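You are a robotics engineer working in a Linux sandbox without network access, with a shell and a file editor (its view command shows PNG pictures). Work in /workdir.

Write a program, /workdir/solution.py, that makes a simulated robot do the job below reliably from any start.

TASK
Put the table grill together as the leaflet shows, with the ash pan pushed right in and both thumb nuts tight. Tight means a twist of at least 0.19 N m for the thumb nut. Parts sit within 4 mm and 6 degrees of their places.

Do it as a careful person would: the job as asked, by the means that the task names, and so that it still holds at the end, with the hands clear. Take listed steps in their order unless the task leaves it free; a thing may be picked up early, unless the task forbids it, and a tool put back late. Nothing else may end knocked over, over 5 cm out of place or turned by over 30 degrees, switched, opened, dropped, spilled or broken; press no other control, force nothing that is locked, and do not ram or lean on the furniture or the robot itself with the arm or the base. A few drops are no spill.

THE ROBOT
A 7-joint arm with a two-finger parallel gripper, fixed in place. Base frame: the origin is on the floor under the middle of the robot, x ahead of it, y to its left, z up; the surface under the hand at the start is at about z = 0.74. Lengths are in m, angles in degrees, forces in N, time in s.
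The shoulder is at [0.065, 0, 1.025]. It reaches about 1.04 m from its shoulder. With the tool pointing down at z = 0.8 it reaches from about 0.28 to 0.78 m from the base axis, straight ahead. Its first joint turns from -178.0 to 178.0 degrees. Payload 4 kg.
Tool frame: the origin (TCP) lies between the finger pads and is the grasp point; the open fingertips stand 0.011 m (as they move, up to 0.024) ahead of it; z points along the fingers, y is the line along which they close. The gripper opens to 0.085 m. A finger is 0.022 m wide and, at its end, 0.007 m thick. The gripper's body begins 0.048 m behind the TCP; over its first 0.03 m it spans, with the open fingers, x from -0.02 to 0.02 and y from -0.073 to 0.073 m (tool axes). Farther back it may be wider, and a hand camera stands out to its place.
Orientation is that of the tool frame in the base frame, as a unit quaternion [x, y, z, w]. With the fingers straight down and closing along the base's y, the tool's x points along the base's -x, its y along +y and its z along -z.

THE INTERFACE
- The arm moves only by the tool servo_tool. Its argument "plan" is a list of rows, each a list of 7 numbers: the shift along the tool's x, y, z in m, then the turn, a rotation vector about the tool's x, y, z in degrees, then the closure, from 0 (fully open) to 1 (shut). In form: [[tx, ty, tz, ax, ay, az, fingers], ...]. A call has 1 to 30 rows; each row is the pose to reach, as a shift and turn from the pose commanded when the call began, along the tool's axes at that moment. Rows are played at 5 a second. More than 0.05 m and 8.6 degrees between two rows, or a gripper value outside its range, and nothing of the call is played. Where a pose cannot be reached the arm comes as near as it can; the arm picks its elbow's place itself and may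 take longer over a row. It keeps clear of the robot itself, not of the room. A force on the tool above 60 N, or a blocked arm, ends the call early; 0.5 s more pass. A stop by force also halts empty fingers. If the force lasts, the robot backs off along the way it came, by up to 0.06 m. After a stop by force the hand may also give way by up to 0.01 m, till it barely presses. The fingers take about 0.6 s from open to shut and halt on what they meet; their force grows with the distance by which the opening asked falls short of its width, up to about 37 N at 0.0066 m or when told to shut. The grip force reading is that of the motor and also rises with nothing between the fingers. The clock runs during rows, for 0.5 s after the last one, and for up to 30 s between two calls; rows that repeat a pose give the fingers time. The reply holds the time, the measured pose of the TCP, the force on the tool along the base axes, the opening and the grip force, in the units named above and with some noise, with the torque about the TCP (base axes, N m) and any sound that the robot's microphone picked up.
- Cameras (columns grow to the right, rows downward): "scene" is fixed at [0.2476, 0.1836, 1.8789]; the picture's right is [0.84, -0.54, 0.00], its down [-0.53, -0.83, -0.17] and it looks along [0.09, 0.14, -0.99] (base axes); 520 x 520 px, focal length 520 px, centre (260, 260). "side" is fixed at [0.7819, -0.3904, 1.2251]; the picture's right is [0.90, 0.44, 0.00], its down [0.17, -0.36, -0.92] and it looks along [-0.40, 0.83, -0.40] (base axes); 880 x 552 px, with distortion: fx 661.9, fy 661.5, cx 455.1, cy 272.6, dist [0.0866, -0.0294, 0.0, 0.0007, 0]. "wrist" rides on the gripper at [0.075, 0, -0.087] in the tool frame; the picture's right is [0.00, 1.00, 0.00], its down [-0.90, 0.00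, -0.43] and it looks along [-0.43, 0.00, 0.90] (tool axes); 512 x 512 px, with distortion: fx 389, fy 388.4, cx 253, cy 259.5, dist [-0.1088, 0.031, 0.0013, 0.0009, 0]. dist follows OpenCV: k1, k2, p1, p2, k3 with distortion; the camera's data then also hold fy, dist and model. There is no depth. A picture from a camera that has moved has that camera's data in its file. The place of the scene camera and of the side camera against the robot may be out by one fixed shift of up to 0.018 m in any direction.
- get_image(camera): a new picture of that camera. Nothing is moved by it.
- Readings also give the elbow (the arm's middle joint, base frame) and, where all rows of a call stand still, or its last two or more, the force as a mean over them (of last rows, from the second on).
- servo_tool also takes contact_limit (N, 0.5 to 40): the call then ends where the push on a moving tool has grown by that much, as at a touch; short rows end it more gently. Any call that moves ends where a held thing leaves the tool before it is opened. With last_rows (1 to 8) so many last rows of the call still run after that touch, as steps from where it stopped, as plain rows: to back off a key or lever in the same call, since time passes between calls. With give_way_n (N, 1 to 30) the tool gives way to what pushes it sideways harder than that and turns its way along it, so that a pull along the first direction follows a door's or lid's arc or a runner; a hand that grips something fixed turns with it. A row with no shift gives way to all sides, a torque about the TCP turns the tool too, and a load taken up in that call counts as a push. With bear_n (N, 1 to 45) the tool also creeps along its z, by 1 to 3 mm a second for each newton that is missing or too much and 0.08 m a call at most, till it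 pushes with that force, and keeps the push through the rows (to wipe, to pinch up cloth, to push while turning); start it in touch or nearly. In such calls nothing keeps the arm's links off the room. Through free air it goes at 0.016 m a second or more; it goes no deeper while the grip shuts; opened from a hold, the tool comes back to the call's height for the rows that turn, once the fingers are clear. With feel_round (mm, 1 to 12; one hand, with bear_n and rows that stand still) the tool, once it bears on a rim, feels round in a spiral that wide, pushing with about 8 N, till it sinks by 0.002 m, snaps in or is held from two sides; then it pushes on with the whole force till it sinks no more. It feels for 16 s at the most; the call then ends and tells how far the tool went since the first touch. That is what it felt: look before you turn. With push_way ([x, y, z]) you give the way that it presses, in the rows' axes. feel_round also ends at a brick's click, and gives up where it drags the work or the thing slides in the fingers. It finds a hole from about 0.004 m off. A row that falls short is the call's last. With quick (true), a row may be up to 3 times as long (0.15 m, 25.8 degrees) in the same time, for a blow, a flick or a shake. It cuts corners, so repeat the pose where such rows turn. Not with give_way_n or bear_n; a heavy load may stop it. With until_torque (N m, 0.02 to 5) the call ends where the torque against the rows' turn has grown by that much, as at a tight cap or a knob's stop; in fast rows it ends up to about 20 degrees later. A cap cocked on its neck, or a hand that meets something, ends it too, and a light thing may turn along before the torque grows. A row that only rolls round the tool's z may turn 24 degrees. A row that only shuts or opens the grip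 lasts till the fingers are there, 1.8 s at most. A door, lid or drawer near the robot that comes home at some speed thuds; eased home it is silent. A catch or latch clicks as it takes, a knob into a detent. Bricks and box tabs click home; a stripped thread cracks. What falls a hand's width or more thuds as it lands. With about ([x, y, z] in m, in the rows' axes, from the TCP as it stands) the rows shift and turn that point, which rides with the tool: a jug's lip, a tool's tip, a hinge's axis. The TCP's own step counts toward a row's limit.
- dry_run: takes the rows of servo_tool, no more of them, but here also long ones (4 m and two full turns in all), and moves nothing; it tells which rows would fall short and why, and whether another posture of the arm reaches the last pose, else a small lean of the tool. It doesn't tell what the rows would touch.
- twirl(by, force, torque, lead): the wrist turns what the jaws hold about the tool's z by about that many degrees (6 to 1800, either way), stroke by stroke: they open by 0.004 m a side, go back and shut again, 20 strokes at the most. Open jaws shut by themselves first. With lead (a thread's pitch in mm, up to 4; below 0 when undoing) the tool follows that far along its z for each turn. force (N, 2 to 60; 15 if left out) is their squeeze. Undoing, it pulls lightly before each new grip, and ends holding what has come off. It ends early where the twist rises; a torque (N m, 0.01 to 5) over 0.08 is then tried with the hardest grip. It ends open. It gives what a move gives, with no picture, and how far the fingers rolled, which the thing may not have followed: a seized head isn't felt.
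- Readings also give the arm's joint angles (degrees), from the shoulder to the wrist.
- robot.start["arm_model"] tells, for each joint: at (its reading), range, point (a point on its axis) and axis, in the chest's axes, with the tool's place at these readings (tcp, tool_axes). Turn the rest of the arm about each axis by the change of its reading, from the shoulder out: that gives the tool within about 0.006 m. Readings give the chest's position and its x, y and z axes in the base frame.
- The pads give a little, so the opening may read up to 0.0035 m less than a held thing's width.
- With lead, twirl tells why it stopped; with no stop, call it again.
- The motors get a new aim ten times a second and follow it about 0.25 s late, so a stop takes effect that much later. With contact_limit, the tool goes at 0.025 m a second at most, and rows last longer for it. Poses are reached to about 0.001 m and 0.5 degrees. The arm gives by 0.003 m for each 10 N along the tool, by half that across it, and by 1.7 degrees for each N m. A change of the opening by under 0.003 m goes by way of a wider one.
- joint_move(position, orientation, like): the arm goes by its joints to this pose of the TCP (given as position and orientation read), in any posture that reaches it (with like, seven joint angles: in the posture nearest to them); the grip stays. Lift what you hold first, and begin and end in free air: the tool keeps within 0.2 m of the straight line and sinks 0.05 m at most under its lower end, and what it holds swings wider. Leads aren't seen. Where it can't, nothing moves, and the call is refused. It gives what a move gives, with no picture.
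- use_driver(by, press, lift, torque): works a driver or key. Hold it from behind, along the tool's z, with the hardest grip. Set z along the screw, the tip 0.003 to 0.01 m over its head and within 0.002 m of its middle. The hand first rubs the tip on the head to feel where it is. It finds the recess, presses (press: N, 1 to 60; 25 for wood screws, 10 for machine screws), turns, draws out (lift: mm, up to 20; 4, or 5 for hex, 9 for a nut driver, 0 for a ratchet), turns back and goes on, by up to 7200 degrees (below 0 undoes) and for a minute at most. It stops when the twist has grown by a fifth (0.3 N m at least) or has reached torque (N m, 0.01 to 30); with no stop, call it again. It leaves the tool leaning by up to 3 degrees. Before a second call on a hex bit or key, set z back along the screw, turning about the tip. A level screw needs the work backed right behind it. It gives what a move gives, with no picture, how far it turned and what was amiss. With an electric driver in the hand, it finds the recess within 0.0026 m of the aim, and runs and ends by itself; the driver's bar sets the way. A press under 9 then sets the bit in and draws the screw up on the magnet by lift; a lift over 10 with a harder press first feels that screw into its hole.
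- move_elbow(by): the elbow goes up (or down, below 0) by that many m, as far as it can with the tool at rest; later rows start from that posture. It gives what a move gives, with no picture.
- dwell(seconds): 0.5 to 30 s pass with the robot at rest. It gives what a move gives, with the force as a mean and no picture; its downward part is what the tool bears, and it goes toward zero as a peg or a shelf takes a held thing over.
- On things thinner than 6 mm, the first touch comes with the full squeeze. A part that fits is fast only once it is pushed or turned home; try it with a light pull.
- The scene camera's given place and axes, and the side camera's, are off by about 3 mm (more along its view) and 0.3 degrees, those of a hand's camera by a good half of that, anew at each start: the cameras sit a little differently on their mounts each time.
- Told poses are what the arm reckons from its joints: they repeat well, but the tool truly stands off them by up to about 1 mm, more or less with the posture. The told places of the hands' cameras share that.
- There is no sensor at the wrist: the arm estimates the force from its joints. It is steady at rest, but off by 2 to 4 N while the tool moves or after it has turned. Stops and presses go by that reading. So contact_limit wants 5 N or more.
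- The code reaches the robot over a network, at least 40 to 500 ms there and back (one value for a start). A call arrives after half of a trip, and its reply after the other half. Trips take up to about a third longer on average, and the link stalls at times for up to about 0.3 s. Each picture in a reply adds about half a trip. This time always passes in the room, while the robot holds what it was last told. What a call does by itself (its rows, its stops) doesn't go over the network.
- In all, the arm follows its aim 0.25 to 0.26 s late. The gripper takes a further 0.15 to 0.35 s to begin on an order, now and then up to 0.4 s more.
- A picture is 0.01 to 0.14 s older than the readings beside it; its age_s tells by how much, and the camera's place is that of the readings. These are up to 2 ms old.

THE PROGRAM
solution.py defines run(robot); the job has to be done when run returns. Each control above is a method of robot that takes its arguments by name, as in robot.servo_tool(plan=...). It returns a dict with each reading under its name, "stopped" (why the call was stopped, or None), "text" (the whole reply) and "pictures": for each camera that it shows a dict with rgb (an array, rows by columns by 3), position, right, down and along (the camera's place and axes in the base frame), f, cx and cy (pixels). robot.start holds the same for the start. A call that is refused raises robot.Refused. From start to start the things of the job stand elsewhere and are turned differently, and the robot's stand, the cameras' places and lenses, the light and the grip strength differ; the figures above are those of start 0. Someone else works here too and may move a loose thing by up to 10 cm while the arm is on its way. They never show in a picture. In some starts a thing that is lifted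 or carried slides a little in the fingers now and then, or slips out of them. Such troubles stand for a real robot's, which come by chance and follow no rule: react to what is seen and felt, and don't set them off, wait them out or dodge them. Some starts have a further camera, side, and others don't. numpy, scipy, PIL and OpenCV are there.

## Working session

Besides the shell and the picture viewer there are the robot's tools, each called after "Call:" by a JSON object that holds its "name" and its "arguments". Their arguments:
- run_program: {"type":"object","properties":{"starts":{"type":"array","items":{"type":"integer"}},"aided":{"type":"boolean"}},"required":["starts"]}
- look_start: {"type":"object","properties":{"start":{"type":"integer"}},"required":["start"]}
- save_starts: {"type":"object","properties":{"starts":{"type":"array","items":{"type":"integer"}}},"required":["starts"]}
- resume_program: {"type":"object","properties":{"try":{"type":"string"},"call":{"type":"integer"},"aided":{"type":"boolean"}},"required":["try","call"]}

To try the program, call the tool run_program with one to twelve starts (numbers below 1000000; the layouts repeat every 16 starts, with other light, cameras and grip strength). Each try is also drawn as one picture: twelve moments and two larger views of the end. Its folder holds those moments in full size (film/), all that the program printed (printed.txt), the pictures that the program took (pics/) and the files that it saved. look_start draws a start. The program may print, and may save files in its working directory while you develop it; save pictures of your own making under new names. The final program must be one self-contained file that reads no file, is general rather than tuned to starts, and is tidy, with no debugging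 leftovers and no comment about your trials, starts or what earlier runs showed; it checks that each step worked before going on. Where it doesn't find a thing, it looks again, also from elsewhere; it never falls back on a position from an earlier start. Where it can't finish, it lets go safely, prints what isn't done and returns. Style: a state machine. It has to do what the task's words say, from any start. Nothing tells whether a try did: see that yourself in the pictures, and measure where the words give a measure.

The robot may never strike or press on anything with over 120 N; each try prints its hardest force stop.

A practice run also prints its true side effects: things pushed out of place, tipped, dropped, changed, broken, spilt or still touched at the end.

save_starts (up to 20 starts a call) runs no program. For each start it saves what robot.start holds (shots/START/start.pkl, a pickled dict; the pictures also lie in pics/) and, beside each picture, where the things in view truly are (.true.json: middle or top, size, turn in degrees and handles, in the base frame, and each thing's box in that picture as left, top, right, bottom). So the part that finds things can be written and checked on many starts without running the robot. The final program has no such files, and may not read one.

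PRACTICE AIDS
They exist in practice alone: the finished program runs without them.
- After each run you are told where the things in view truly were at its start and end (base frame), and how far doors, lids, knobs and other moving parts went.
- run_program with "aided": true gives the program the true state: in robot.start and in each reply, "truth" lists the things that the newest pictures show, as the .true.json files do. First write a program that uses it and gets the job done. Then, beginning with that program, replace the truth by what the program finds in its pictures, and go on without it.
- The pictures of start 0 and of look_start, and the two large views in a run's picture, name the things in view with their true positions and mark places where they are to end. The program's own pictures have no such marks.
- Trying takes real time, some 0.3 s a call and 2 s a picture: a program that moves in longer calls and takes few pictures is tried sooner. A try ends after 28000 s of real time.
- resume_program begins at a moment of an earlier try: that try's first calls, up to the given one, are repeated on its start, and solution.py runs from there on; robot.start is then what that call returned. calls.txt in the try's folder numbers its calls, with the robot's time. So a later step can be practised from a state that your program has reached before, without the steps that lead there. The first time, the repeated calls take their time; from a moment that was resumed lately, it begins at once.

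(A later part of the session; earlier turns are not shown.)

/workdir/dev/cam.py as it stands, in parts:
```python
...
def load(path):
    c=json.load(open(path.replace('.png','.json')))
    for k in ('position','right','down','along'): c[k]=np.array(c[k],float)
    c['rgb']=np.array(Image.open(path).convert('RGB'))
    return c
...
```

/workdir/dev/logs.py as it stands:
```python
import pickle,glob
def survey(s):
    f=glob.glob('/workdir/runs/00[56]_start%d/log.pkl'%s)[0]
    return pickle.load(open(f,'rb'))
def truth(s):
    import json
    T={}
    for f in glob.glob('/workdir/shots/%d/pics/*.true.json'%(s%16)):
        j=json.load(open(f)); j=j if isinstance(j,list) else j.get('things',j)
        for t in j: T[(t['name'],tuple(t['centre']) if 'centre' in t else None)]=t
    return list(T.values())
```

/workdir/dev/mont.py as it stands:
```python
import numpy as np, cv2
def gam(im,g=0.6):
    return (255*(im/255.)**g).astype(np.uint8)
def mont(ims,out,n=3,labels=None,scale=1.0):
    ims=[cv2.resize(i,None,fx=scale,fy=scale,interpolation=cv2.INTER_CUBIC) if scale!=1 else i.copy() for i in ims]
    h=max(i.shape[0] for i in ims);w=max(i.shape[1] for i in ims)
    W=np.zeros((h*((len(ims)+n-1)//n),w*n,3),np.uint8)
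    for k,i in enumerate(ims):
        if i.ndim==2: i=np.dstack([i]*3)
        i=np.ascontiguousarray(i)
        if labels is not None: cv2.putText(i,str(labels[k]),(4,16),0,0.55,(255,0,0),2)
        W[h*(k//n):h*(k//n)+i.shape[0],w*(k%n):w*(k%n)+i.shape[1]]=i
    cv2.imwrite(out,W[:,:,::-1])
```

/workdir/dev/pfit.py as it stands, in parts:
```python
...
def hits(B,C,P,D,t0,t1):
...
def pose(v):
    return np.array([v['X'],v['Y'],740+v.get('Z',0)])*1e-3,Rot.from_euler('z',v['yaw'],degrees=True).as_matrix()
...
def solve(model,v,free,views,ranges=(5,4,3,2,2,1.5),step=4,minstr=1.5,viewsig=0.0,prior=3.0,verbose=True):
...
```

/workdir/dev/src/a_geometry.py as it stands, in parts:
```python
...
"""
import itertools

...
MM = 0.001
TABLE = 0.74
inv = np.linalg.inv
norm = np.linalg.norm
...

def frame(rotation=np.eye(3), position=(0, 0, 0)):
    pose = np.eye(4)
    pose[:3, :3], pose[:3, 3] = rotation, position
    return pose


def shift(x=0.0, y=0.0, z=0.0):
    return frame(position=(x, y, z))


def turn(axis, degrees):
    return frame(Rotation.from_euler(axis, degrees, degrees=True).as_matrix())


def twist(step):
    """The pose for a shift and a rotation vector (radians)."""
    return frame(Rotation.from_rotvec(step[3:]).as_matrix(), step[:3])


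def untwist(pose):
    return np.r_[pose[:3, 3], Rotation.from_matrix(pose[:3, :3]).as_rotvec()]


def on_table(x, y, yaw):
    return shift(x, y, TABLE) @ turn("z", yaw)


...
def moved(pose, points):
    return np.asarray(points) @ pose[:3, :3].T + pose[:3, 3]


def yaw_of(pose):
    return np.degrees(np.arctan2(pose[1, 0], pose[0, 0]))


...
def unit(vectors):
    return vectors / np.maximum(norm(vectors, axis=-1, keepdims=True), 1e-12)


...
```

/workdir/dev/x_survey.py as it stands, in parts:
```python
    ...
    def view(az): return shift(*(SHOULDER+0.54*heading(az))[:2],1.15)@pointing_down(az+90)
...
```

View /tmp/m0.png

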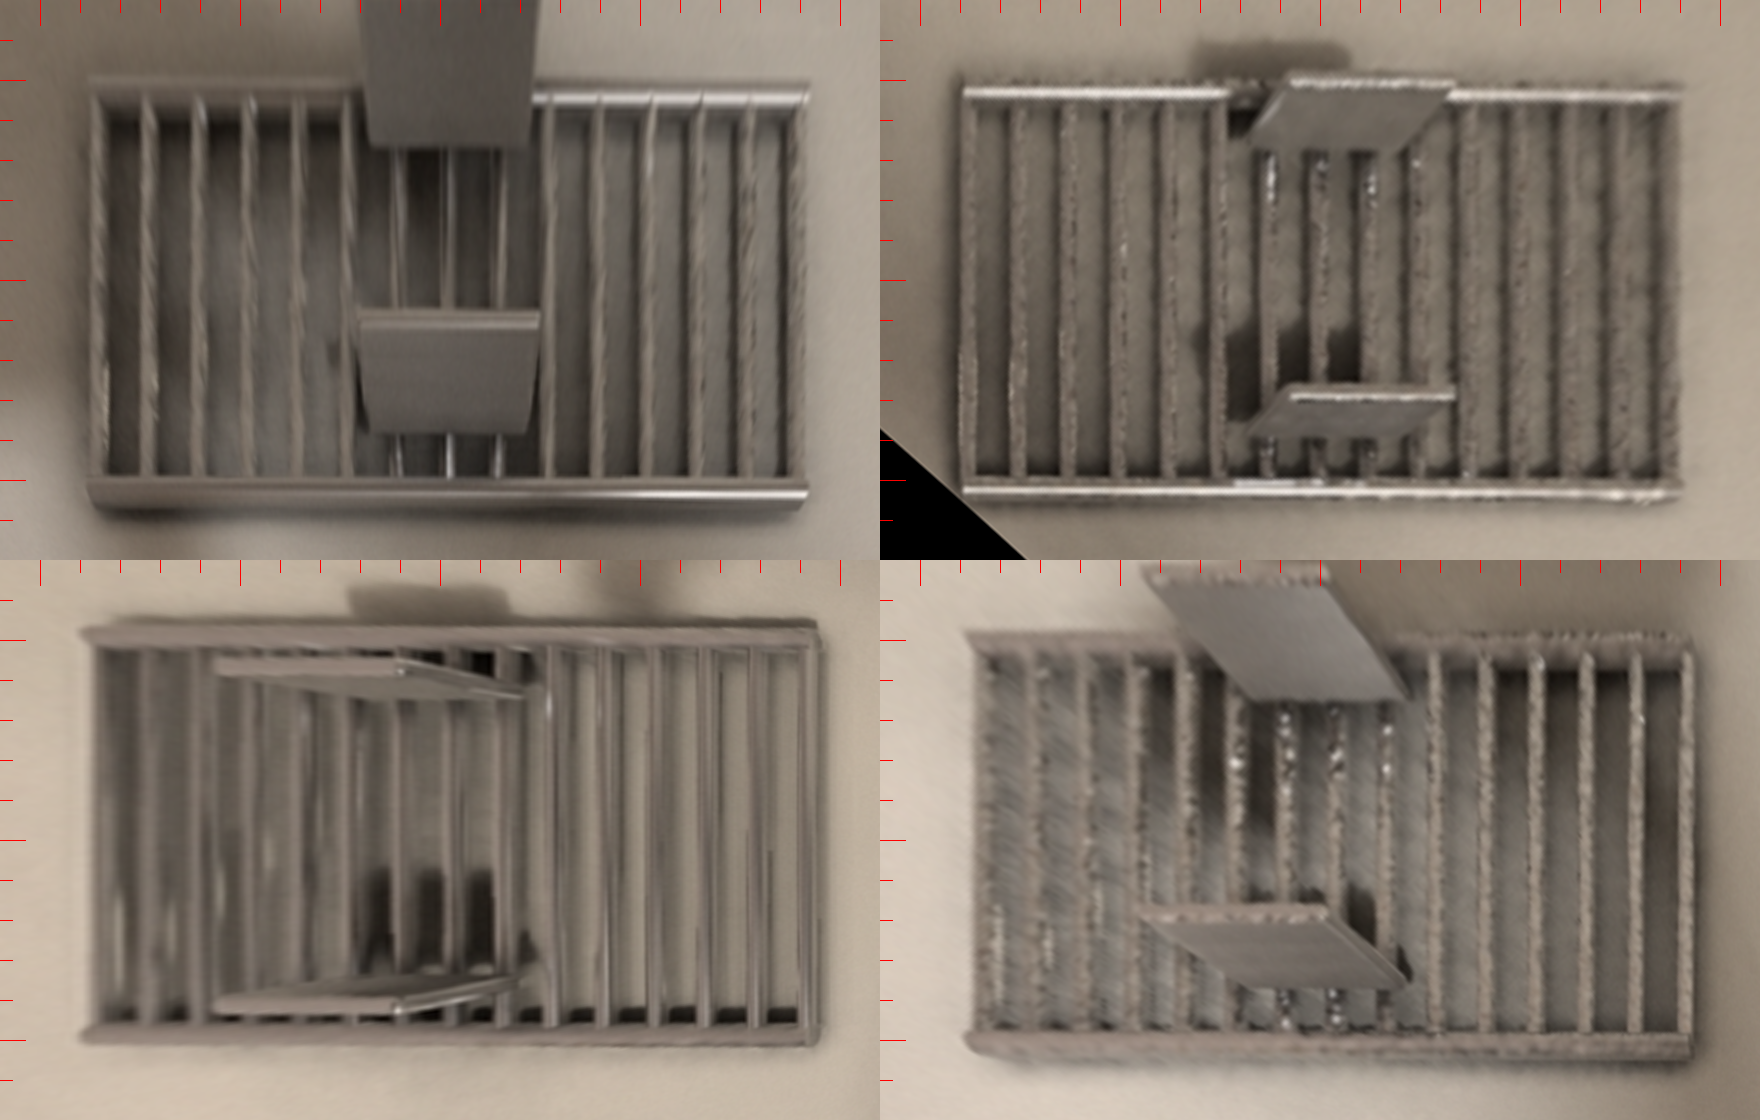

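```bash
cd /workdir
cat > dev/src/b_shapes.py <<'E'
# ----------------------------------------------------------------------- shapes

SLABS = unit(np.array([[1, 0, 0], [0, 1, 0], [0, 0, 1], [1, 1, 0], [1, -1, 0],
                       [1, 0, 1], [1, 0, -1], [0, 1, 1], [0, 1, -1]], float))


def block(paint, x, y, z, rounding=(0, 0, 0)):
    """A solid from its spans in mm; a single number spans to both sides of zero."""
    spans = np.array([sorted(span) if np.ndim(span) else (-span, span) for span in (x, y, z)]) * MM
    return paint, spans.mean(1), np.diff(spans)[:, 0] / 2, np.array(rounding) * MM


def post(paint, x, y, r, z):
    return block(paint, (x - r, x + r), (y - r, y + r), z, (r, r, 0))


def both(draw):
    """A drawing and its mirror image."""
    return [solid for sign in (1, -1) for solid in draw(lambda *span: tuple(sign * np.array(span)))]


def straight_edges(middle, half, rounding, spacing):
    for k, (i, j) in enumerate(((1, 2), (0, 2), (0, 1))):
        length = half[k] - rounding[k]
        if length < 1.2 * MM:
            continue
        count = max(1, round(2 * length / spacing))
        places = ((np.arange(count) + 0.5) / count * 2 - 1) * length
        axes, bevel = np.eye(3), min(rounding[i], rounding[j])
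        for a, b, place in itertools.product((axes[i], -axes[i]), (axes[j], -axes[j]), places):
            yield middle + (a + b) * (half - bevel) + axes[k] * place, axes[k], a, b, [bevel] * 3


def curved_edges(middle, half, rounding, spacing):
    if np.count_nonzero(rounding) != 2 or rounding.max() < 2.2 * MM:
        return
    axis = np.eye(3)[rounding.argmin()]
    count = 4 * max(3, round(2 * rounding.max() / spacing))
    for angle, end in itertools.product((np.arange(count) + 0.5) * 2 * np.pi / count, (axis, -axis)):
        out = np.cos(angle) * np.roll(axis, 1) + np.sin(angle) * np.roll(axis, 2)
        point = middle + end * half + np.sign(out) * (half - rounding) + out * rounding
        yield point, np.cross(axis, out), out, end, [0] * 3


class Shape:
    """A rigid thing: rounded blocks, with points sampled along their edges."""

    def __init__(self, solids, holes=(), spacing=4.0):
        self.paints = [solid[0] for solid in solids]
        self.middles, self.halves, rounding = (np.array([s[k] for s in solids]) for k in (1, 2, 3))
        self.depths = ((self.halves - rounding) @ np.abs(SLABS).T
                       + norm(rounding[:, None] * SLABS, axis=2))
        self.skin = 0.1 * rounding.max(1, keepdims=True) + 0.1 * MM
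        edges = np.array([e for s in solids for e in straight_edges(*s[1:], spacing * MM)])
        edges = np.array([*edges[self.creased(edges)],
                          *(e for s in solids for e in curved_edges(*s[1:], spacing * MM)),
                          *(e for s in holes for e in curved_edges(*s[1:], spacing * MM) if e[3][2] > 0)])
        self.cores, self.tangents, self.first, self.second, self.bevels = edges.transpose(1, 0, 2)
        self.points = self.cores + self.bevels * unit(self.first + self.second)
        signs = np.array(list(itertools.product((-1, 1), repeat=3)))
        self.corners = self.middles[:, None] + self.halves[:, None] * signs

    def creased(self, edges):
        """Which edge points are edges of the whole, not flush joints."""
        cores, _, first, second, bevels = edges.transpose(1, 0, 2)
        filled = 0
        for a, b in itertools.product((-0.1 * MM, 0.1 * MM), repeat=2):
            probes = cores + (bevels + a) * first + (bevels + b) * second
            filled = filled + (np.abs(probes[:, None] - self.middles) < self.halves).all(2).any(1)
        return filled % 2 == 1

    def outline(self, eye):
        """The edge points as seen from the eye, and which of them make a line."""
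        across = unit(np.cross(self.tangents, eye - self.cores))
        across *= np.sign((across * (self.first + self.second)).sum(1, keepdims=True))
        rim = ((across * self.first).sum(1) > 0) & ((across * self.second).sum(1) >= 0)
        points = np.where(rim[:, None], self.cores + self.bevels * across, self.points)
        return points, rim | (self.bevels[:, 0] < 1.6 * MM)

    def hides(self, points, eye):
        """Which points lie behind the shape, seen from the eye."""
        pace = (eye - points) @ SLABS.T
        pace = np.where(np.abs(pace) < 1e-9, 1e-9, pace)[:, None]
        centre = (self.middles @ SLABS.T - (points @ SLABS.T)[:, None]) / pace
        spread = (self.depths - self.skin) / np.abs(pace)
        return (np.maximum((centre - spread).max(2), 0.002) < (centre + spread).min(2)).any(1)

    def distance(self, points):
        """About how far points are from the shape; below zero inside it."""
        offsets = (points @ SLABS.T)[:, None] - self.middles @ SLABS.T
        return (np.abs(offsets) - self.depths).max(2).min(1)


FIRE_BOX = Shape([
    block("black", 100, 60, (18, 22)), block("black", 100, (55, 60), (18, 105)),
    block("black", 100, (-60, -55), (48, 105)), block("black", 75, (66, 69), (72, 95)),
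    block("black", 75, (60, 69), (72, 75)),
    *both(lambda x: [
        block("black", x(95, 100), 60, (18, 105)), block("black", x(66, 100), 60, (18, 48)),
        block("black", x(66, 95), 55, (18, 50)), block("black", x(76, 79), (48, 55), (50, 78)),
        block("black", x(76, 79), (-55, -48), (50, 78)), block("black", x(100, 109), (28, 60), (71, 75)),
        block("black", x(100, 168), 18, (100, 105)), post("steel", *x(132), 0, 3, (105, 122)),
        post("steel", *x(110), 0, 2.5, (105, 113)),
        post("black", *x(82), 44, 9, (0, 18)), post("black", *x(82), -44, 9, (0, 18))])], spacing=6)
PAN = Shape([
    block("steel", 64, (-44, 70), (0, 2)), block("steel", 64, (67.5, 70), (0, 20)),
    *both(lambda x: [block("steel", x(61.5, 64), (-44, 70), (0, 20))]),
    block("steel", 74, (-47, -44), (0, 28)), block("wood", 13.8, (-70, -47), (4, 22), (2.5, 2.5, 2.5))])
BRICK = Shape([block("wood", 7, 53, (0, 43.5)), block("wood", 4.5, 50.5, (43.5, 46))])
GRATE = Shape([
    *both(lambda s: [block("black", 74, s(44.5, 53), (0, 8)), block("black", s(65.5, 74), 53, (0, 8))]),
    *(block("black", (x - 4.3, x + 4.3), 53, (0, 8)) for x in 17.4 * np.arange(-3, 4)),
    block("black", 4, 20, (8, 26))], spacing=6)
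HANDLE = Shape([
    block("steel", (-43, 21), 14, (0, 4)), block("steel", (21, 43), 35, (0, 4)),
    block("wood", (21, 43), 35, (4, 24), (3, 3, 3))],
    holes=[post(None, -35, 0, 3.4, (0, 4)), post(None, -13, 0, 3.4, (0, 4))], spacing=3)
NUT = Shape([post("brass", 0, 0, 13, (6, 16)), post("brass", 0, 0, 7, (0, 6))],
            holes=[post(None, 0, 0, 3, (0, 16))], spacing=2)
SHIELD = Shape([
    block("steel", 105, (15.5, 17.5), (0, 95)),
    *both(lambda x: [block("steel", x(103, 105), 17.5, (0, 95))])])
GRID = Shape([
    *both(lambda y: [block("steel", 90, y(48, 53), (0, 5), (0, 2.5, 2.5)),
                     block("steel", 20, y(33.5, 37.5), (4, 28))]),
    *(block("steel", (x - 1.9, x + 1.9), 49, (0.9, 4.7), (1.9, 0, 1.9))
      for x in 12.55 * np.arange(-7, 8))], spacing=6)


def fingertip(width):
    """How far the fingertips stand ahead of the TCP at an opening."""
    return np.sqrt(0.0575 ** 2 - (0.037 - (0.0853 - width) / 2) ** 2) - 0.033


@functools.lru_cache(maxsize=None)
def hand_shape(opening, with_body=True):
    """The gripper at an opening in whole millimetres, in the tool's frame."""
    inner, tip = opening / 2, fingertip(opening * MM) / MM
    fingers = both(lambda y: [
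        block("black", 11, y(inner, inner + 7.5), (tip - 38, tip)),
        block("black", 11, y(inner + 7, inner + 12), (tip - 38, tip - 10)),
        block("black", 14, y(inner + 7, inner + 19), (tip - 56, tip - 24)),
        block("black", 20, y(max(inner - 6, 0), inner + 31), (tip - 66, tip - 40))])
    body = [block("black", 20, 66, (-95, -56)), block("black", 46, 46, (-330, -75), (46, 46, 0)),
            block("black", (-70, -35), 25, (-135, -90)), block("black", (35, 95), 24, (-130, -78)),
            block("black", (35, 88), 48, (-178, -140))]
    return Shape(fingers + body * with_body, spacing=9)
E
sed -i 's/^import itertools/import functools\nimport itertools/' dev/src/a_geometry.py
cat > dev/src/c_vision.py <<'E'
# ----------------------------------------------------------------------- vision

class View:
    """A picture of the hand camera with the pose that the tool had."""

    def __init__(self, picture, tool, width, mount_error):
        axes = np.array([picture["right"], picture["down"], picture["along"]]).T
        self.told = frame(Rotation.from_matrix(axes).as_matrix(), picture["position"])
        self.tool, self.mount_error = tool, mount_error
        self.fingers = hand_shape(round(max(width, 0) / MM), False)
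        self.focal = np.array([picture["f"], picture.get("fy", picture["f"])])
        self.centre = np.array([picture["cx"], picture["cy"]])
        self.lens = np.array(picture.get("dist", np.zeros(5)), float)
        self.image = cv2.GaussianBlur(np.log(picture["rgb"].astype(np.float32) + 25), (0, 0), 0.7)
        self.size = np.array(self.image.shape[1::-1])
        self.grain = max(np.sqrt(np.median((np.diff(self.image, axis=1) ** 2).mean(2))), 0.004)

    @property
    def camera(self):
        return self.told @ twist(self.mount_error)

    def pixels(self, points):
        """Where points, given in the camera's frame, fall in the picture."""
        flat = np.clip(points[..., :2] / np.maximum(points[..., 2:], 1e-3), -1.1, 1.1)
        x, y = flat[..., 0], flat[..., 1]
        k1, k2, p1, p2, k3 = self.lens
        r = x * x + y * y
        radial = 1 + r * (k1 + r * (k2 + r * k3))
        return np.stack([x * radial + 2 * p1 * x * y + p2 * (r + 2 * x * x),
                         y * radial + 2 * p2 * x * y + p1 * (r + 2 * y * y)], -1) * self.focal + self.centre

    def sees(self, pose, points, blockers=()):
        """Which points of a thing are in the picture and not behind anything."""
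        pixels = self.pixels(moved(inv(self.camera) @ pose, points))
        seen = ((pixels > 4) & (pixels < self.size - 5)).all(1)
        for shape, place in [(self.fingers, self.tool), *blockers]:
            eye = moved(inv(place), self.camera[:3, 3])
            seen[seen] = ~shape.hides(moved(inv(place) @ pose, points[seen]), eye)
        return seen

    @functools.cached_property
    def layers(self):
        """Brightness, darkness and warmth against the table's white, and what the fingers leave free."""
        free = np.ones(self.size[::-1], np.float32)
        for corners in moved(inv(self.camera) @ self.tool, self.fingers.corners):
            cv2.fillConvexPoly(free, cv2.convexHull(self.pixels(corners).astype(np.int32)), 0)
        free = cv2.erode(free, np.ones((11, 11)))
        light, warmth = self.image.mean(2), self.image[..., 0] - self.image[..., 2]
        white = light >= np.percentile(light[free > 0], 80)
        dark = np.clip((np.median(light[white]) - light - 0.6) / 0.4, 0, 1)
        warmth = np.maximum(warmth - np.median(warmth[white]), 0)
        return np.dstack([light, dark * (warmth < 0.3), warmth, free]).astype(np.float32)


def sample(image, pixels):
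    return cv2.remap(image, pixels.astype(np.float32), None, cv2.INTER_LINEAR)


class Edges:
    """The edges that a thing should show in a view, and what the picture has across them."""

    def __init__(self, view, shape, pose, about, blockers, reach):
        points, drawn = shape.outline(moved(inv(pose), view.camera[:3, 3]))
        drawn[drawn] = view.sees(pose, points[drawn], [(shape, pose), *blockers])
        relative = inv(view.camera) @ pose
        points = moved(relative, points[drawn])
        pixels = view.pixels(points)
        along = view.pixels(points + shape.tangents[drawn] @ relative[:3, :3].T * MM) - pixels
        along = unit(along)
        normal = along[:, ::-1] * [-1, 1]
        pull = np.c_[normal, -(normal * points[:, :2]).sum(1) / points[:, 2]] * view.focal[0] / points[:, 2:]
        self.by_mount = -np.c_[pull, np.cross(points, pull)]
        relative = inv(about) @ view.camera
        pull = pull @ relative[:3, :3].T
        self.by_pose = np.c_[pull, np.cross(moved(relative, points), pull)]
        self.offsets = np.arange(-2 * reach, 2 * reach + 1) / 2
        self.drawn, self.pixels = drawn, pixels
        self.strength = np.zeros((len(pixels), len(self.offsets)))
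        if len(pixels):
            steps = np.arange(-2 * reach - 1, 2 * reach + 2)[:, None] / 2
            across = pixels[:, None] + steps * normal[:, None]
            profile = sum(sample(view.image, across + side * along[:, None]) for side in (-1.5, 0, 1.5)) / 3
            inside = ((across > 1) & (across < view.size - 2)).all(2)[:, 1:-1]
            self.strength = inside * np.sqrt(((profile[:, 2:] - profile[:, :-2]) ** 2).mean(2)) / view.grain

    def peaks(self):
        """How clear an edge is at each offset, from 0 to 1."""
        strength = np.pad(self.strength, ((0, 0), (1, 1)), constant_values=np.inf)
        peaked = (self.strength >= strength[:, 2:]) & (self.strength >= strength[:, :-2])
        excess = np.maximum(self.strength - 1.2, 0)
        return peaked * excess / (excess + 2.5)

    def nearest(self):
        """The offset of each point's likeliest edge, and how clear that edge is."""
        peaks = self.peaks()
        rows = np.arange(len(peaks))
        best = (peaks * np.exp(-(self.offsets / self.offsets[-1]) ** 2)).argmax(1).clip(1, peaks.shape[1] - 2)
        before, at, after = (self.strength[rows, best + k] for k in (-1, 0, 1))
        fine = 0.25 * (before - after) / np.minimum(before - 2 * at + after, -1e-6)
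        return self.offsets[best] + np.clip(fine, -0.3, 0.3), peaks[rows, best]


def spread(x, y, z, roll, pitch, yaw):
    """How unsure a pose is, from millimetres and degrees."""
    return np.r_[np.array([x, y, z]) * MM, np.radians([roll, pitch, yaw])] + 1e-7


def scan(edges, unsure):
    """Tries steps in the three least known directions; gives the one that meets most edges."""
    slopes = np.vstack([e.by_pose for e in edges])
    ranges = 2 * unsure * np.percentile(np.abs(slopes), 90, axis=0)
    counts = np.clip(np.round(ranges / 1.2), 0, 10).astype(int) * (ranges >= np.sort(ranges)[-3])
    steps = np.array(list(itertools.product(*(np.arange(-n, n + 1) / max(n, 1) for n in counts))))
    blur = max(1.5, 1.1 * (ranges / np.maximum(counts, 1))[counts > 0].max(initial=0))
    offsets = np.arange(2 * len(edges[0].offsets) - 1) - len(edges[0].offsets) + 1
    bell = np.exp(-0.5 * (offsets / blur) ** 2)
    peaks = np.vstack([e.peaks() for e in edges])
    width = peaks.shape[1]
    votes = np.max([peaks[:, k:k + 1] * bell[width - 1 - k:2 * width - 1 - k] for k in range(width)], 0)
    votes -= votes.mean(1, keepdims=True)
    kept = np.linspace(0, len(votes) - 1, min(len(votes), 600)).astype(int)
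    places = np.clip(np.rint(2 * (steps * 2 * unsure) @ slopes[kept].T + width // 2), 0, width - 1).astype(int)
    scores = votes[kept, places].mean(1) * np.exp(-0.12 * (steps ** 2).sum(1))
    return steps[scores.argmax()] * 2 * unsure


class Match:
    """A shape fitted to the edges in some views, starting from a guess of its pose.

    The guess is unsure by a spread in the frame `about` (else in its own). With a
    mount spread, the error of the camera's mount is fitted too and corrected.
    """

    def __init__(self, shape, guess, views, unsure, about=None, blockers=(), mount_spread=None):
        self.pose, self.quality, self.count = guess, 0.0, 0
        self.doubt = unsure
        handle = np.eye(4) if about is None else inv(guess) @ about

        def edges_within(reach):
            return [Edges(view, shape, self.pose, self.pose @ handle, blockers, reach) for view in views]

        def move_by(step):
            self.pose = self.pose @ handle @ twist(step) @ inv(handle)

        for share in (1.0, 0.3):
            slopes = np.vstack([e.by_pose for e in edges_within(1)])
            if len(slopes) < 8:
                return
            reach = np.percentile(norm(2 * share * unsure * slopes, axis=1), 90)
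            if reach > 2:
                move_by(scan(edges_within(int(min(reach + 2, 40))), share * unsure))
        priors = np.r_[unsure, np.full(6, 1e-9) if mount_spread is None else mount_spread]
        for reach in (3, 3, 2, 2):
            edges = edges_within(reach)
            slopes = np.vstack([np.c_[e.by_pose, e.by_mount] for e in edges]) * priors
            offsets, clarity = np.hstack([e.nearest() for e in edges])
            if len(offsets) < 8:
                return
            drift = np.r_[untwist(inv(guess @ handle) @ self.pose @ handle),
                          np.zeros(6) if mount_spread is None else views[0].mount_error] / priors
            step = np.zeros(12)
            for _ in range(6):
                weights = clarity / (1 + ((offsets - slopes @ step) / (0.35 * reach)) ** 2) ** 2
                normal = slopes.T @ (slopes * weights[:, None]) * 0.5 + np.eye(12)
                step = np.linalg.solve(normal, slopes.T @ (weights * offsets) * 0.5 - drift)
            move_by(step[:6] * unsure)
            views[0].mount_error += step[6:] * priors[6:]
        self.edges = edges
        self.hits = clarity * (np.abs(offsets - slopes @ step) < 0.9)
        self.quality, self.count = self.hits.mean(), len(offsets)
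        self.doubt = np.sqrt(np.diag(inv(normal)))[:6] * unsure
E
cat > dev/lib.py <<'E'
import sys,glob,pickle,time
sys.path.insert(0,'/workdir/dev')
for _f in sorted(glob.glob('/workdir/dev/src/*.py')): exec(compile(open(_f).read(),_f,'exec'))
from mont import *
from logs import *
np.set_printoptions(precision=2,suppress=True,linewidth=170)
def mkview(p,err):
    tool=p['tool'] if 'tool' in p else frame(p['R'],p['tcp'])
    v=View(p,tool,p.get('width',.0853),err); v.rgb=p['rgb']; return v
def draw(view,shape,pose,blockers=(),size=600,g=.7,pad=20,full=False):
    e=Edges(view,shape,pose,pose,blockers,2); U=e.pixels
    if len(U)==0 or full: x0=y0=0;x1=y1=511
    else: x0,y0=np.clip(U.min(0)-pad,0,511).astype(int); x1,y1=np.clip(U.max(0)+pad,0,511).astype(int)
    s=size/max(x1-x0,y1-y0)
    im=cv2.resize(gam(view.rgb[y0:y1,x0:x1],g),None,fx=s,fy=s,interpolation=cv2.INTER_CUBIC)
    if len(U):
      o,c=e.nearest()
      for u,ee,ww in zip(U,o,c):
        q=((u-[x0,y0]+.5)*s-.5)*16; cv2.circle(im,(int(q[0]),int(q[1])),14,(0,255,0) if abs(ee)<.9 and ww>0.1 else (255,0,0),-1,cv2.LINE_AA,4)
    return im
def xyy(P): return np.r_[P[:2,3]*1e3,(P[2,3]-TABLE)*1e3,yaw_of(P)]
E
cat > dev/t1.py <<'E'
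from lib import *
L=pickle.load(open('/workdir/dev/log0.pkl','rb')); err=np.zeros(6)
V=[mkview(p,err) for p in L]
T={t['name']:t for t in truth(0)}
b=T['grill fire box']; g=on_table(*b['centre'][:2],b['yaw'])@shift(y=-.0045)
t=time.time(); m=Match(FIRE_BOX,g,V[0:15],spread(3,3,0,0,0,2),mount_spread=spread(2,2,2.5,.25,.25,.25)); print(time.time()-t,xyy(m.pose),xyy(g),m.quality,m.count,err[:3]*1e3,np.degrees(err[3:]))
ims=[draw(V[i],FIRE_BOX,m.pose) for i in (0,5,10)]
for sh,(x,y,a),I in ((PAN,(621,260,125),range(15,22)),(HANDLE,(526,104,-79),range(24,34)),(NUT,(442,250,0),range(34,39)),(BRICK,(420,148,-72),range(39,44)),(GRATE,(156,596,-46),range(44,51)),(GRID,(210,745,-36),(51,52,53,54)),(SHIELD,(738,431,121),(22,23))):
    g=on_table(x*MM,y*MM,a); t=time.time(); m=Match(sh,g,[V[i] for i in I],spread(3,3,0,0,0,3)); print(len(sh.points),round(time.time()-t,2),xyy(m.pose),round(m.quality,2),m.count)
    for i in I:
        s=Match(sh,g@shift(.003,-.003)@turn('z',3),[V[i]],spread(3,3,0,0,0,3)); print('   ',i,xyy(s.pose)-xyy(m.pose),round(s.quality,2),s.count)
    ims.append(draw(V[I[0]],sh,m.pose))
L1=pickle.load(open('/workdir/dev/log1.pkl','rb'))
for i,w in ((0,.0853),(4,.0273)):
    L1[i]['width']=w; v=mkview(L1[i],err); ims.append(cv2.resize((gam(v.rgb)*(0.6+0.4*v.layers[...,3:])+(1-v.layers[...,3:])*[60,0,0]).astype(np.uint8),(600,600)))
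mont(ims,'/tmp/m0.png',4,scale=.8)
E
cd dev; python3 t1.py
```

```text
2.5286738872528076 [435.44 479.39  -0.   -56.67] [435.23 479.55   0.   -57.  ] 0.6868216038855629 9342 [-0.05  0.83 -0.97] [-0.14  0.23 -0.23]
633 0.36 [619.84 258.29  -0.   124.91] 0.49 2849
    15 [0.71 0.17 0.   0.12] 0.48 467
    16 [-0.5   0.5   0.   -0.02] 0.6 402
    17 [ 0.67  3.99  0.   -0.13] 0.52 396
    18 [0.02 0.18 0.   0.29] 0.63 320
    19 [ 2.4   1.56  0.   -0.04] 0.47 395
    20 [1.41 1.49 0.   0.1 ] 0.55 402
    21 [ 1.67  0.41  0.   -0.25] 0.44 468
284 0.34 [526.28 104.31  -0.   -79.23] 0.55 1657
    24 [-1.    0.46  0.    0.34] 0.57 194
    25 [-0.17  0.09  0.    0.08] 0.7 170
    26 [-0.31  0.77  0.   -0.02] 0.74 170
    27 [0.01 0.37 0.   0.01] 0.65 194
    28 [0.47 0.15 0.   0.15] 0.73 183
    29 [ 0.12 -0.05  0.    0.09] 0.71 184
    30 [ 0.28 -0.43  0.   -0.08] 0.66 150
    31 [ 0.29 -0.65  0.    0.06] 0.65 125
    32 [-0.03 -0.07  0.    0.02] 0.67 137
    33 [-0.32 -1.    0.    0.2 ] 0.61 150
204 0.09 [442.45 250.45  -0.    -0.15] 0.82 558
    34 [ 0.18 -0.23  0.    3.45] 0.88 105
    35 [0.16 0.14 0.   3.17] 0.88 119
    36 [0.16 0.09 0.   3.12] 0.84 106
    37 [-0.8   0.45  0.    3.1 ] 0.86 120
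    38 [-0.29  0.08  0.    3.13] 0.88 106
276 0.2 [419.91 148.15  -0.   -71.7 ] 0.44 918
    39 [-0.42 -0.15  0.    0.91] 0.44 189
    40 [-0.23  0.37  0.    0.16] 0.64 179
    41 [-0.4  -0.09  0.   -0.06] 0.65 198
    42 [ 0.43 -0.23  0.    0.35] 0.45 163
    43 [ 0.29 -0.26  0.   -0.03] 0.5 189
844 0.81 [156.2  596.14  -0.   -46.01] 0.69 3866
    44 [ 0.01 -0.1   0.   -0.05] 0.73 569
    45 [ 0.6  -0.22  0.    0.06] 0.77 465
    46 [ 0.09  0.04  0.   -0.04] 0.73 588
    47 [-0.16  0.15  0.    0.01] 0.72 569
    48 [-0.61 -0.38  0.    0.  ] 0.71 534
    49 [-0.9  -1.    0.    0.07] 0.68 569
    50 [-0.35 -0.27  0.    0.  ] 0.74 588
1320 0.35 [210.96 745.24   0.   -35.96] 0.46 2505
    51 [-1.69 -2.81 -0.    0.47] 0.45 601
    52 [-1.77 -2.31 -0.    0.26] 0.55 627
    53 [ 0.66 -0.77 -0.    0.2 ] 0.5 647
    54 [ 2.4  -2.04 -0.   -0.39] 0.44 622
468 0.21 [737.85 431.06   0.   121.46] 0.63 651
    22 [-0.14 -1.16 -0.   -0.15] 0.59 325
    23 [-0.1   0.04  0.   -0.01] 0.72 326
```

View /tmp/m0.png

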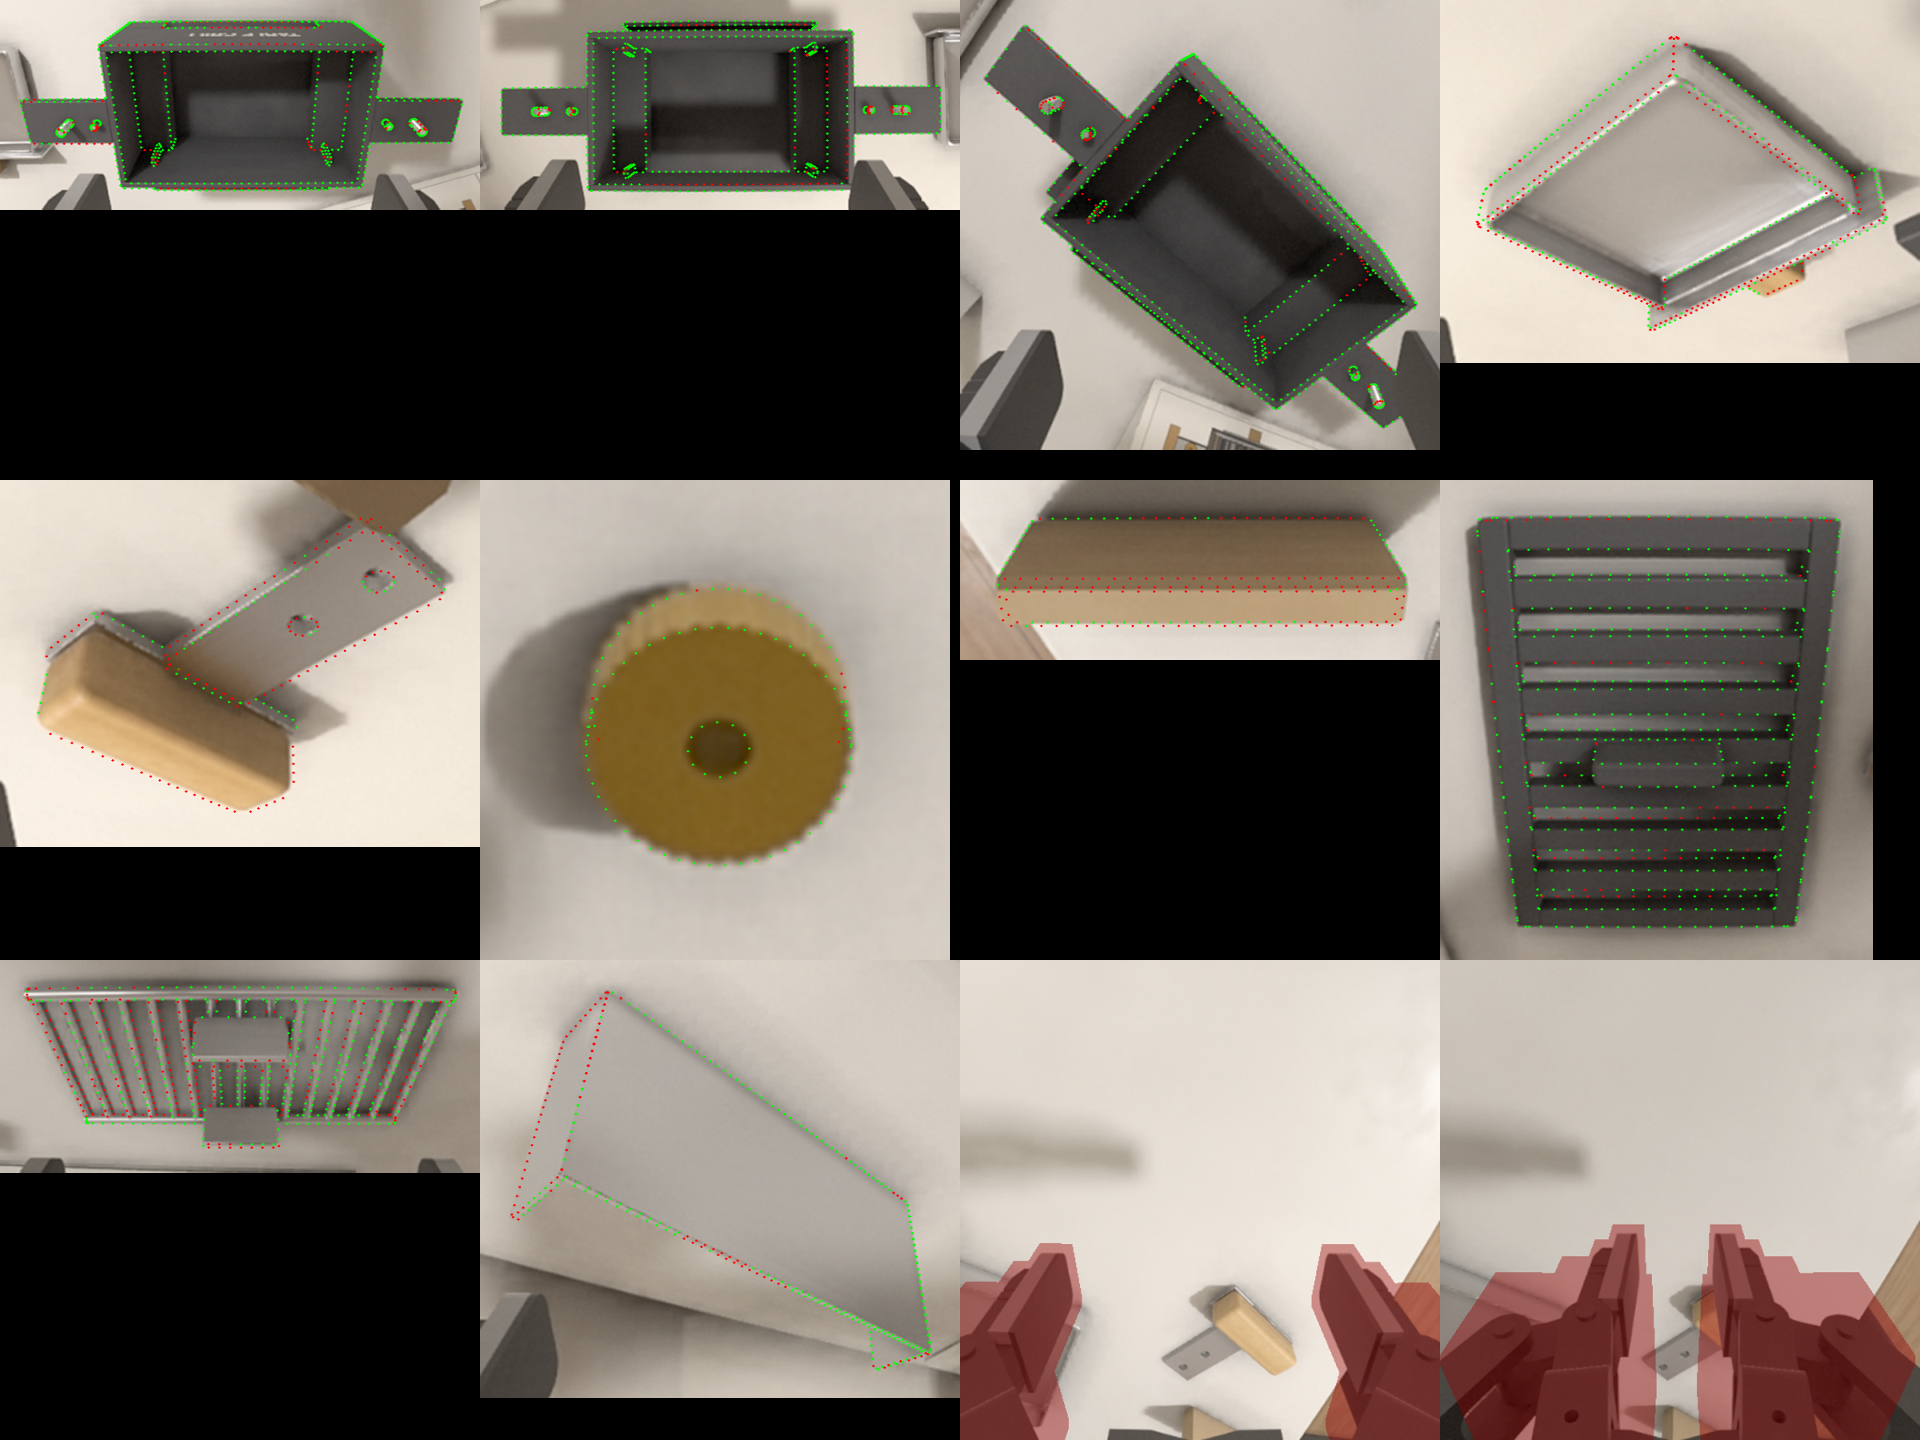

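```bash
cd /workdir/dev; python3 - <<'E'
import re
f='/workdir/dev/src/c_vision.py'; s=open(f).read()
s=s.replace('''        self.image = cv2.GaussianBlur(np.log(picture["rgb"].astype(np.float32) + 25), (0, 0), 0.7)
        self.size = np.array(self.image.shape[1::-1])
        self.grain = max(np.sqrt(np.median((np.diff(self.image, axis=1) ** 2).mean(2))), 0.004)
''','''        self.image = cv2.GaussianBlur(picture["rgb"].astype(np.float32) + 25, (0, 0), 0.7)
        self.size = np.array(self.image.shape[1::-1])
        self.grain = max(np.sqrt(np.median((np.diff(np.log(self.image), axis=1) ** 2).mean(2))), 0.004)
''')
s=s.replace('''        light, warmth = self.image.mean(2), self.image[..., 0] - self.image[..., 2]
''','''        light, warmth = np.log(self.image.mean(2)), np.log(self.image[..., 0] / self.image[..., 2])
''')
s=s.replace('''        self.strength = np.zeros((len(pixels), len(self.offsets)))
''','''        self.strength = self.contrast = np.zeros((len(pixels), len(self.offsets)))
''')
s=s.replace('''.mean(2)) / view.grain
''','''.mean(2))
            self.contrast = self.strength / np.maximum(profile[:, 1:-1].mean(2), 25) / view.grain
''')
s=s.replace("excess = np.maximum(self.strength - 1.2, 0)","excess = np.maximum(self.contrast - 1.2, 0)")
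open(f,'w').write(s)
E
cat > t2.py <<'E'
from lib import *
L=pickle.load(open('/workdir/dev/log0.pkl','rb')); err=np.zeros(6)
V=[mkview(p,err) for p in L]
g=on_table(.4354,.4794,-56.7)
for k in range(3):
    m=Match(FIRE_BOX,g,V[0:15],spread(3,3,0,0,0,2),mount_spread=spread(2,2,2.5,.25,.25,.25)); print(xyy(m.pose),m.quality,m.count,err[:3]*1e3,np.degrees(err[3:])); g=m.pose
for i in range(15):
    s=Match(FIRE_BOX,g,[V[i]],spread(2,2,2,0,0,2)); print('   ',i,xyy(s.pose)-xyy(m.pose),round(s.quality,2),s.count,L[i]['age_s'] if 'age_s' in L[i] else '')
pickle.dump(err,open('err0.pkl','wb'))
g=on_table(.621,.260,125)
mont([draw(V[i],PAN,g,size=900,g=1) for i in (16,17,18,20)],'/tmp/m0.png',2)
E
python3 t2.py
```

```text
[435.45 479.34  -0.   -56.57] 0.6799308347092324 9341 [-0.48  0.91 -0.72] [-0.13  0.3  -0.3 ]
[435.43 479.28  -0.   -56.71] 0.7370723867522646 9328 [ 0.27  1.9  -0.65] [ 0.03  0.18 -0.21]
[435.43 479.28  -0.   -56.71] 0.7367597158612575 9328 [ 0.27  1.89 -0.65] [ 0.03  0.18 -0.21]
    0 [-0.16  0.11 -0.34 -0.01] 0.76 682 0.088
    1 [ 0.05  0.05 -0.53 -0.02] 0.78 627 0.084
    2 [ 0.16  0.26 -0.28 -0.  ] 0.73 710 0.065
    3 [ 0.21  0.1  -0.22  0.02] 0.74 679 0.095
    4 [ 0.18 -0.11 -0.24 -0.03] 0.78 690 0.083
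    5 [-0.23 -0.27  0.08  0.01] 0.81 603 0.068
    6 [0.05 0.18 0.12 0.03] 0.78 769 0.073
    7 [ 0.1   0.02 -0.18 -0.03] 0.76 647 0.084
    8 [-0.01  0.07 -0.09  0.01] 0.77 668 0.075
    9 [ 0.53 -0.25 -0.41 -0.03] 0.67 684 0.085
    10 [ 0.09 -0.07 -0.28 -0.01] 0.76 710 0.079
    11 [-0.12  0.25  0.25 -0.  ] 0.77 514 0.067
    12 [ 0.14 -0.26  0.02 -0.03] 0.76 656 0.097
    13 [-0.01  0.05  0.18  0.04] 0.66 413 0.091
    14 [-0.04  0.    0.23  0.04] 0.71 282 0.066
```

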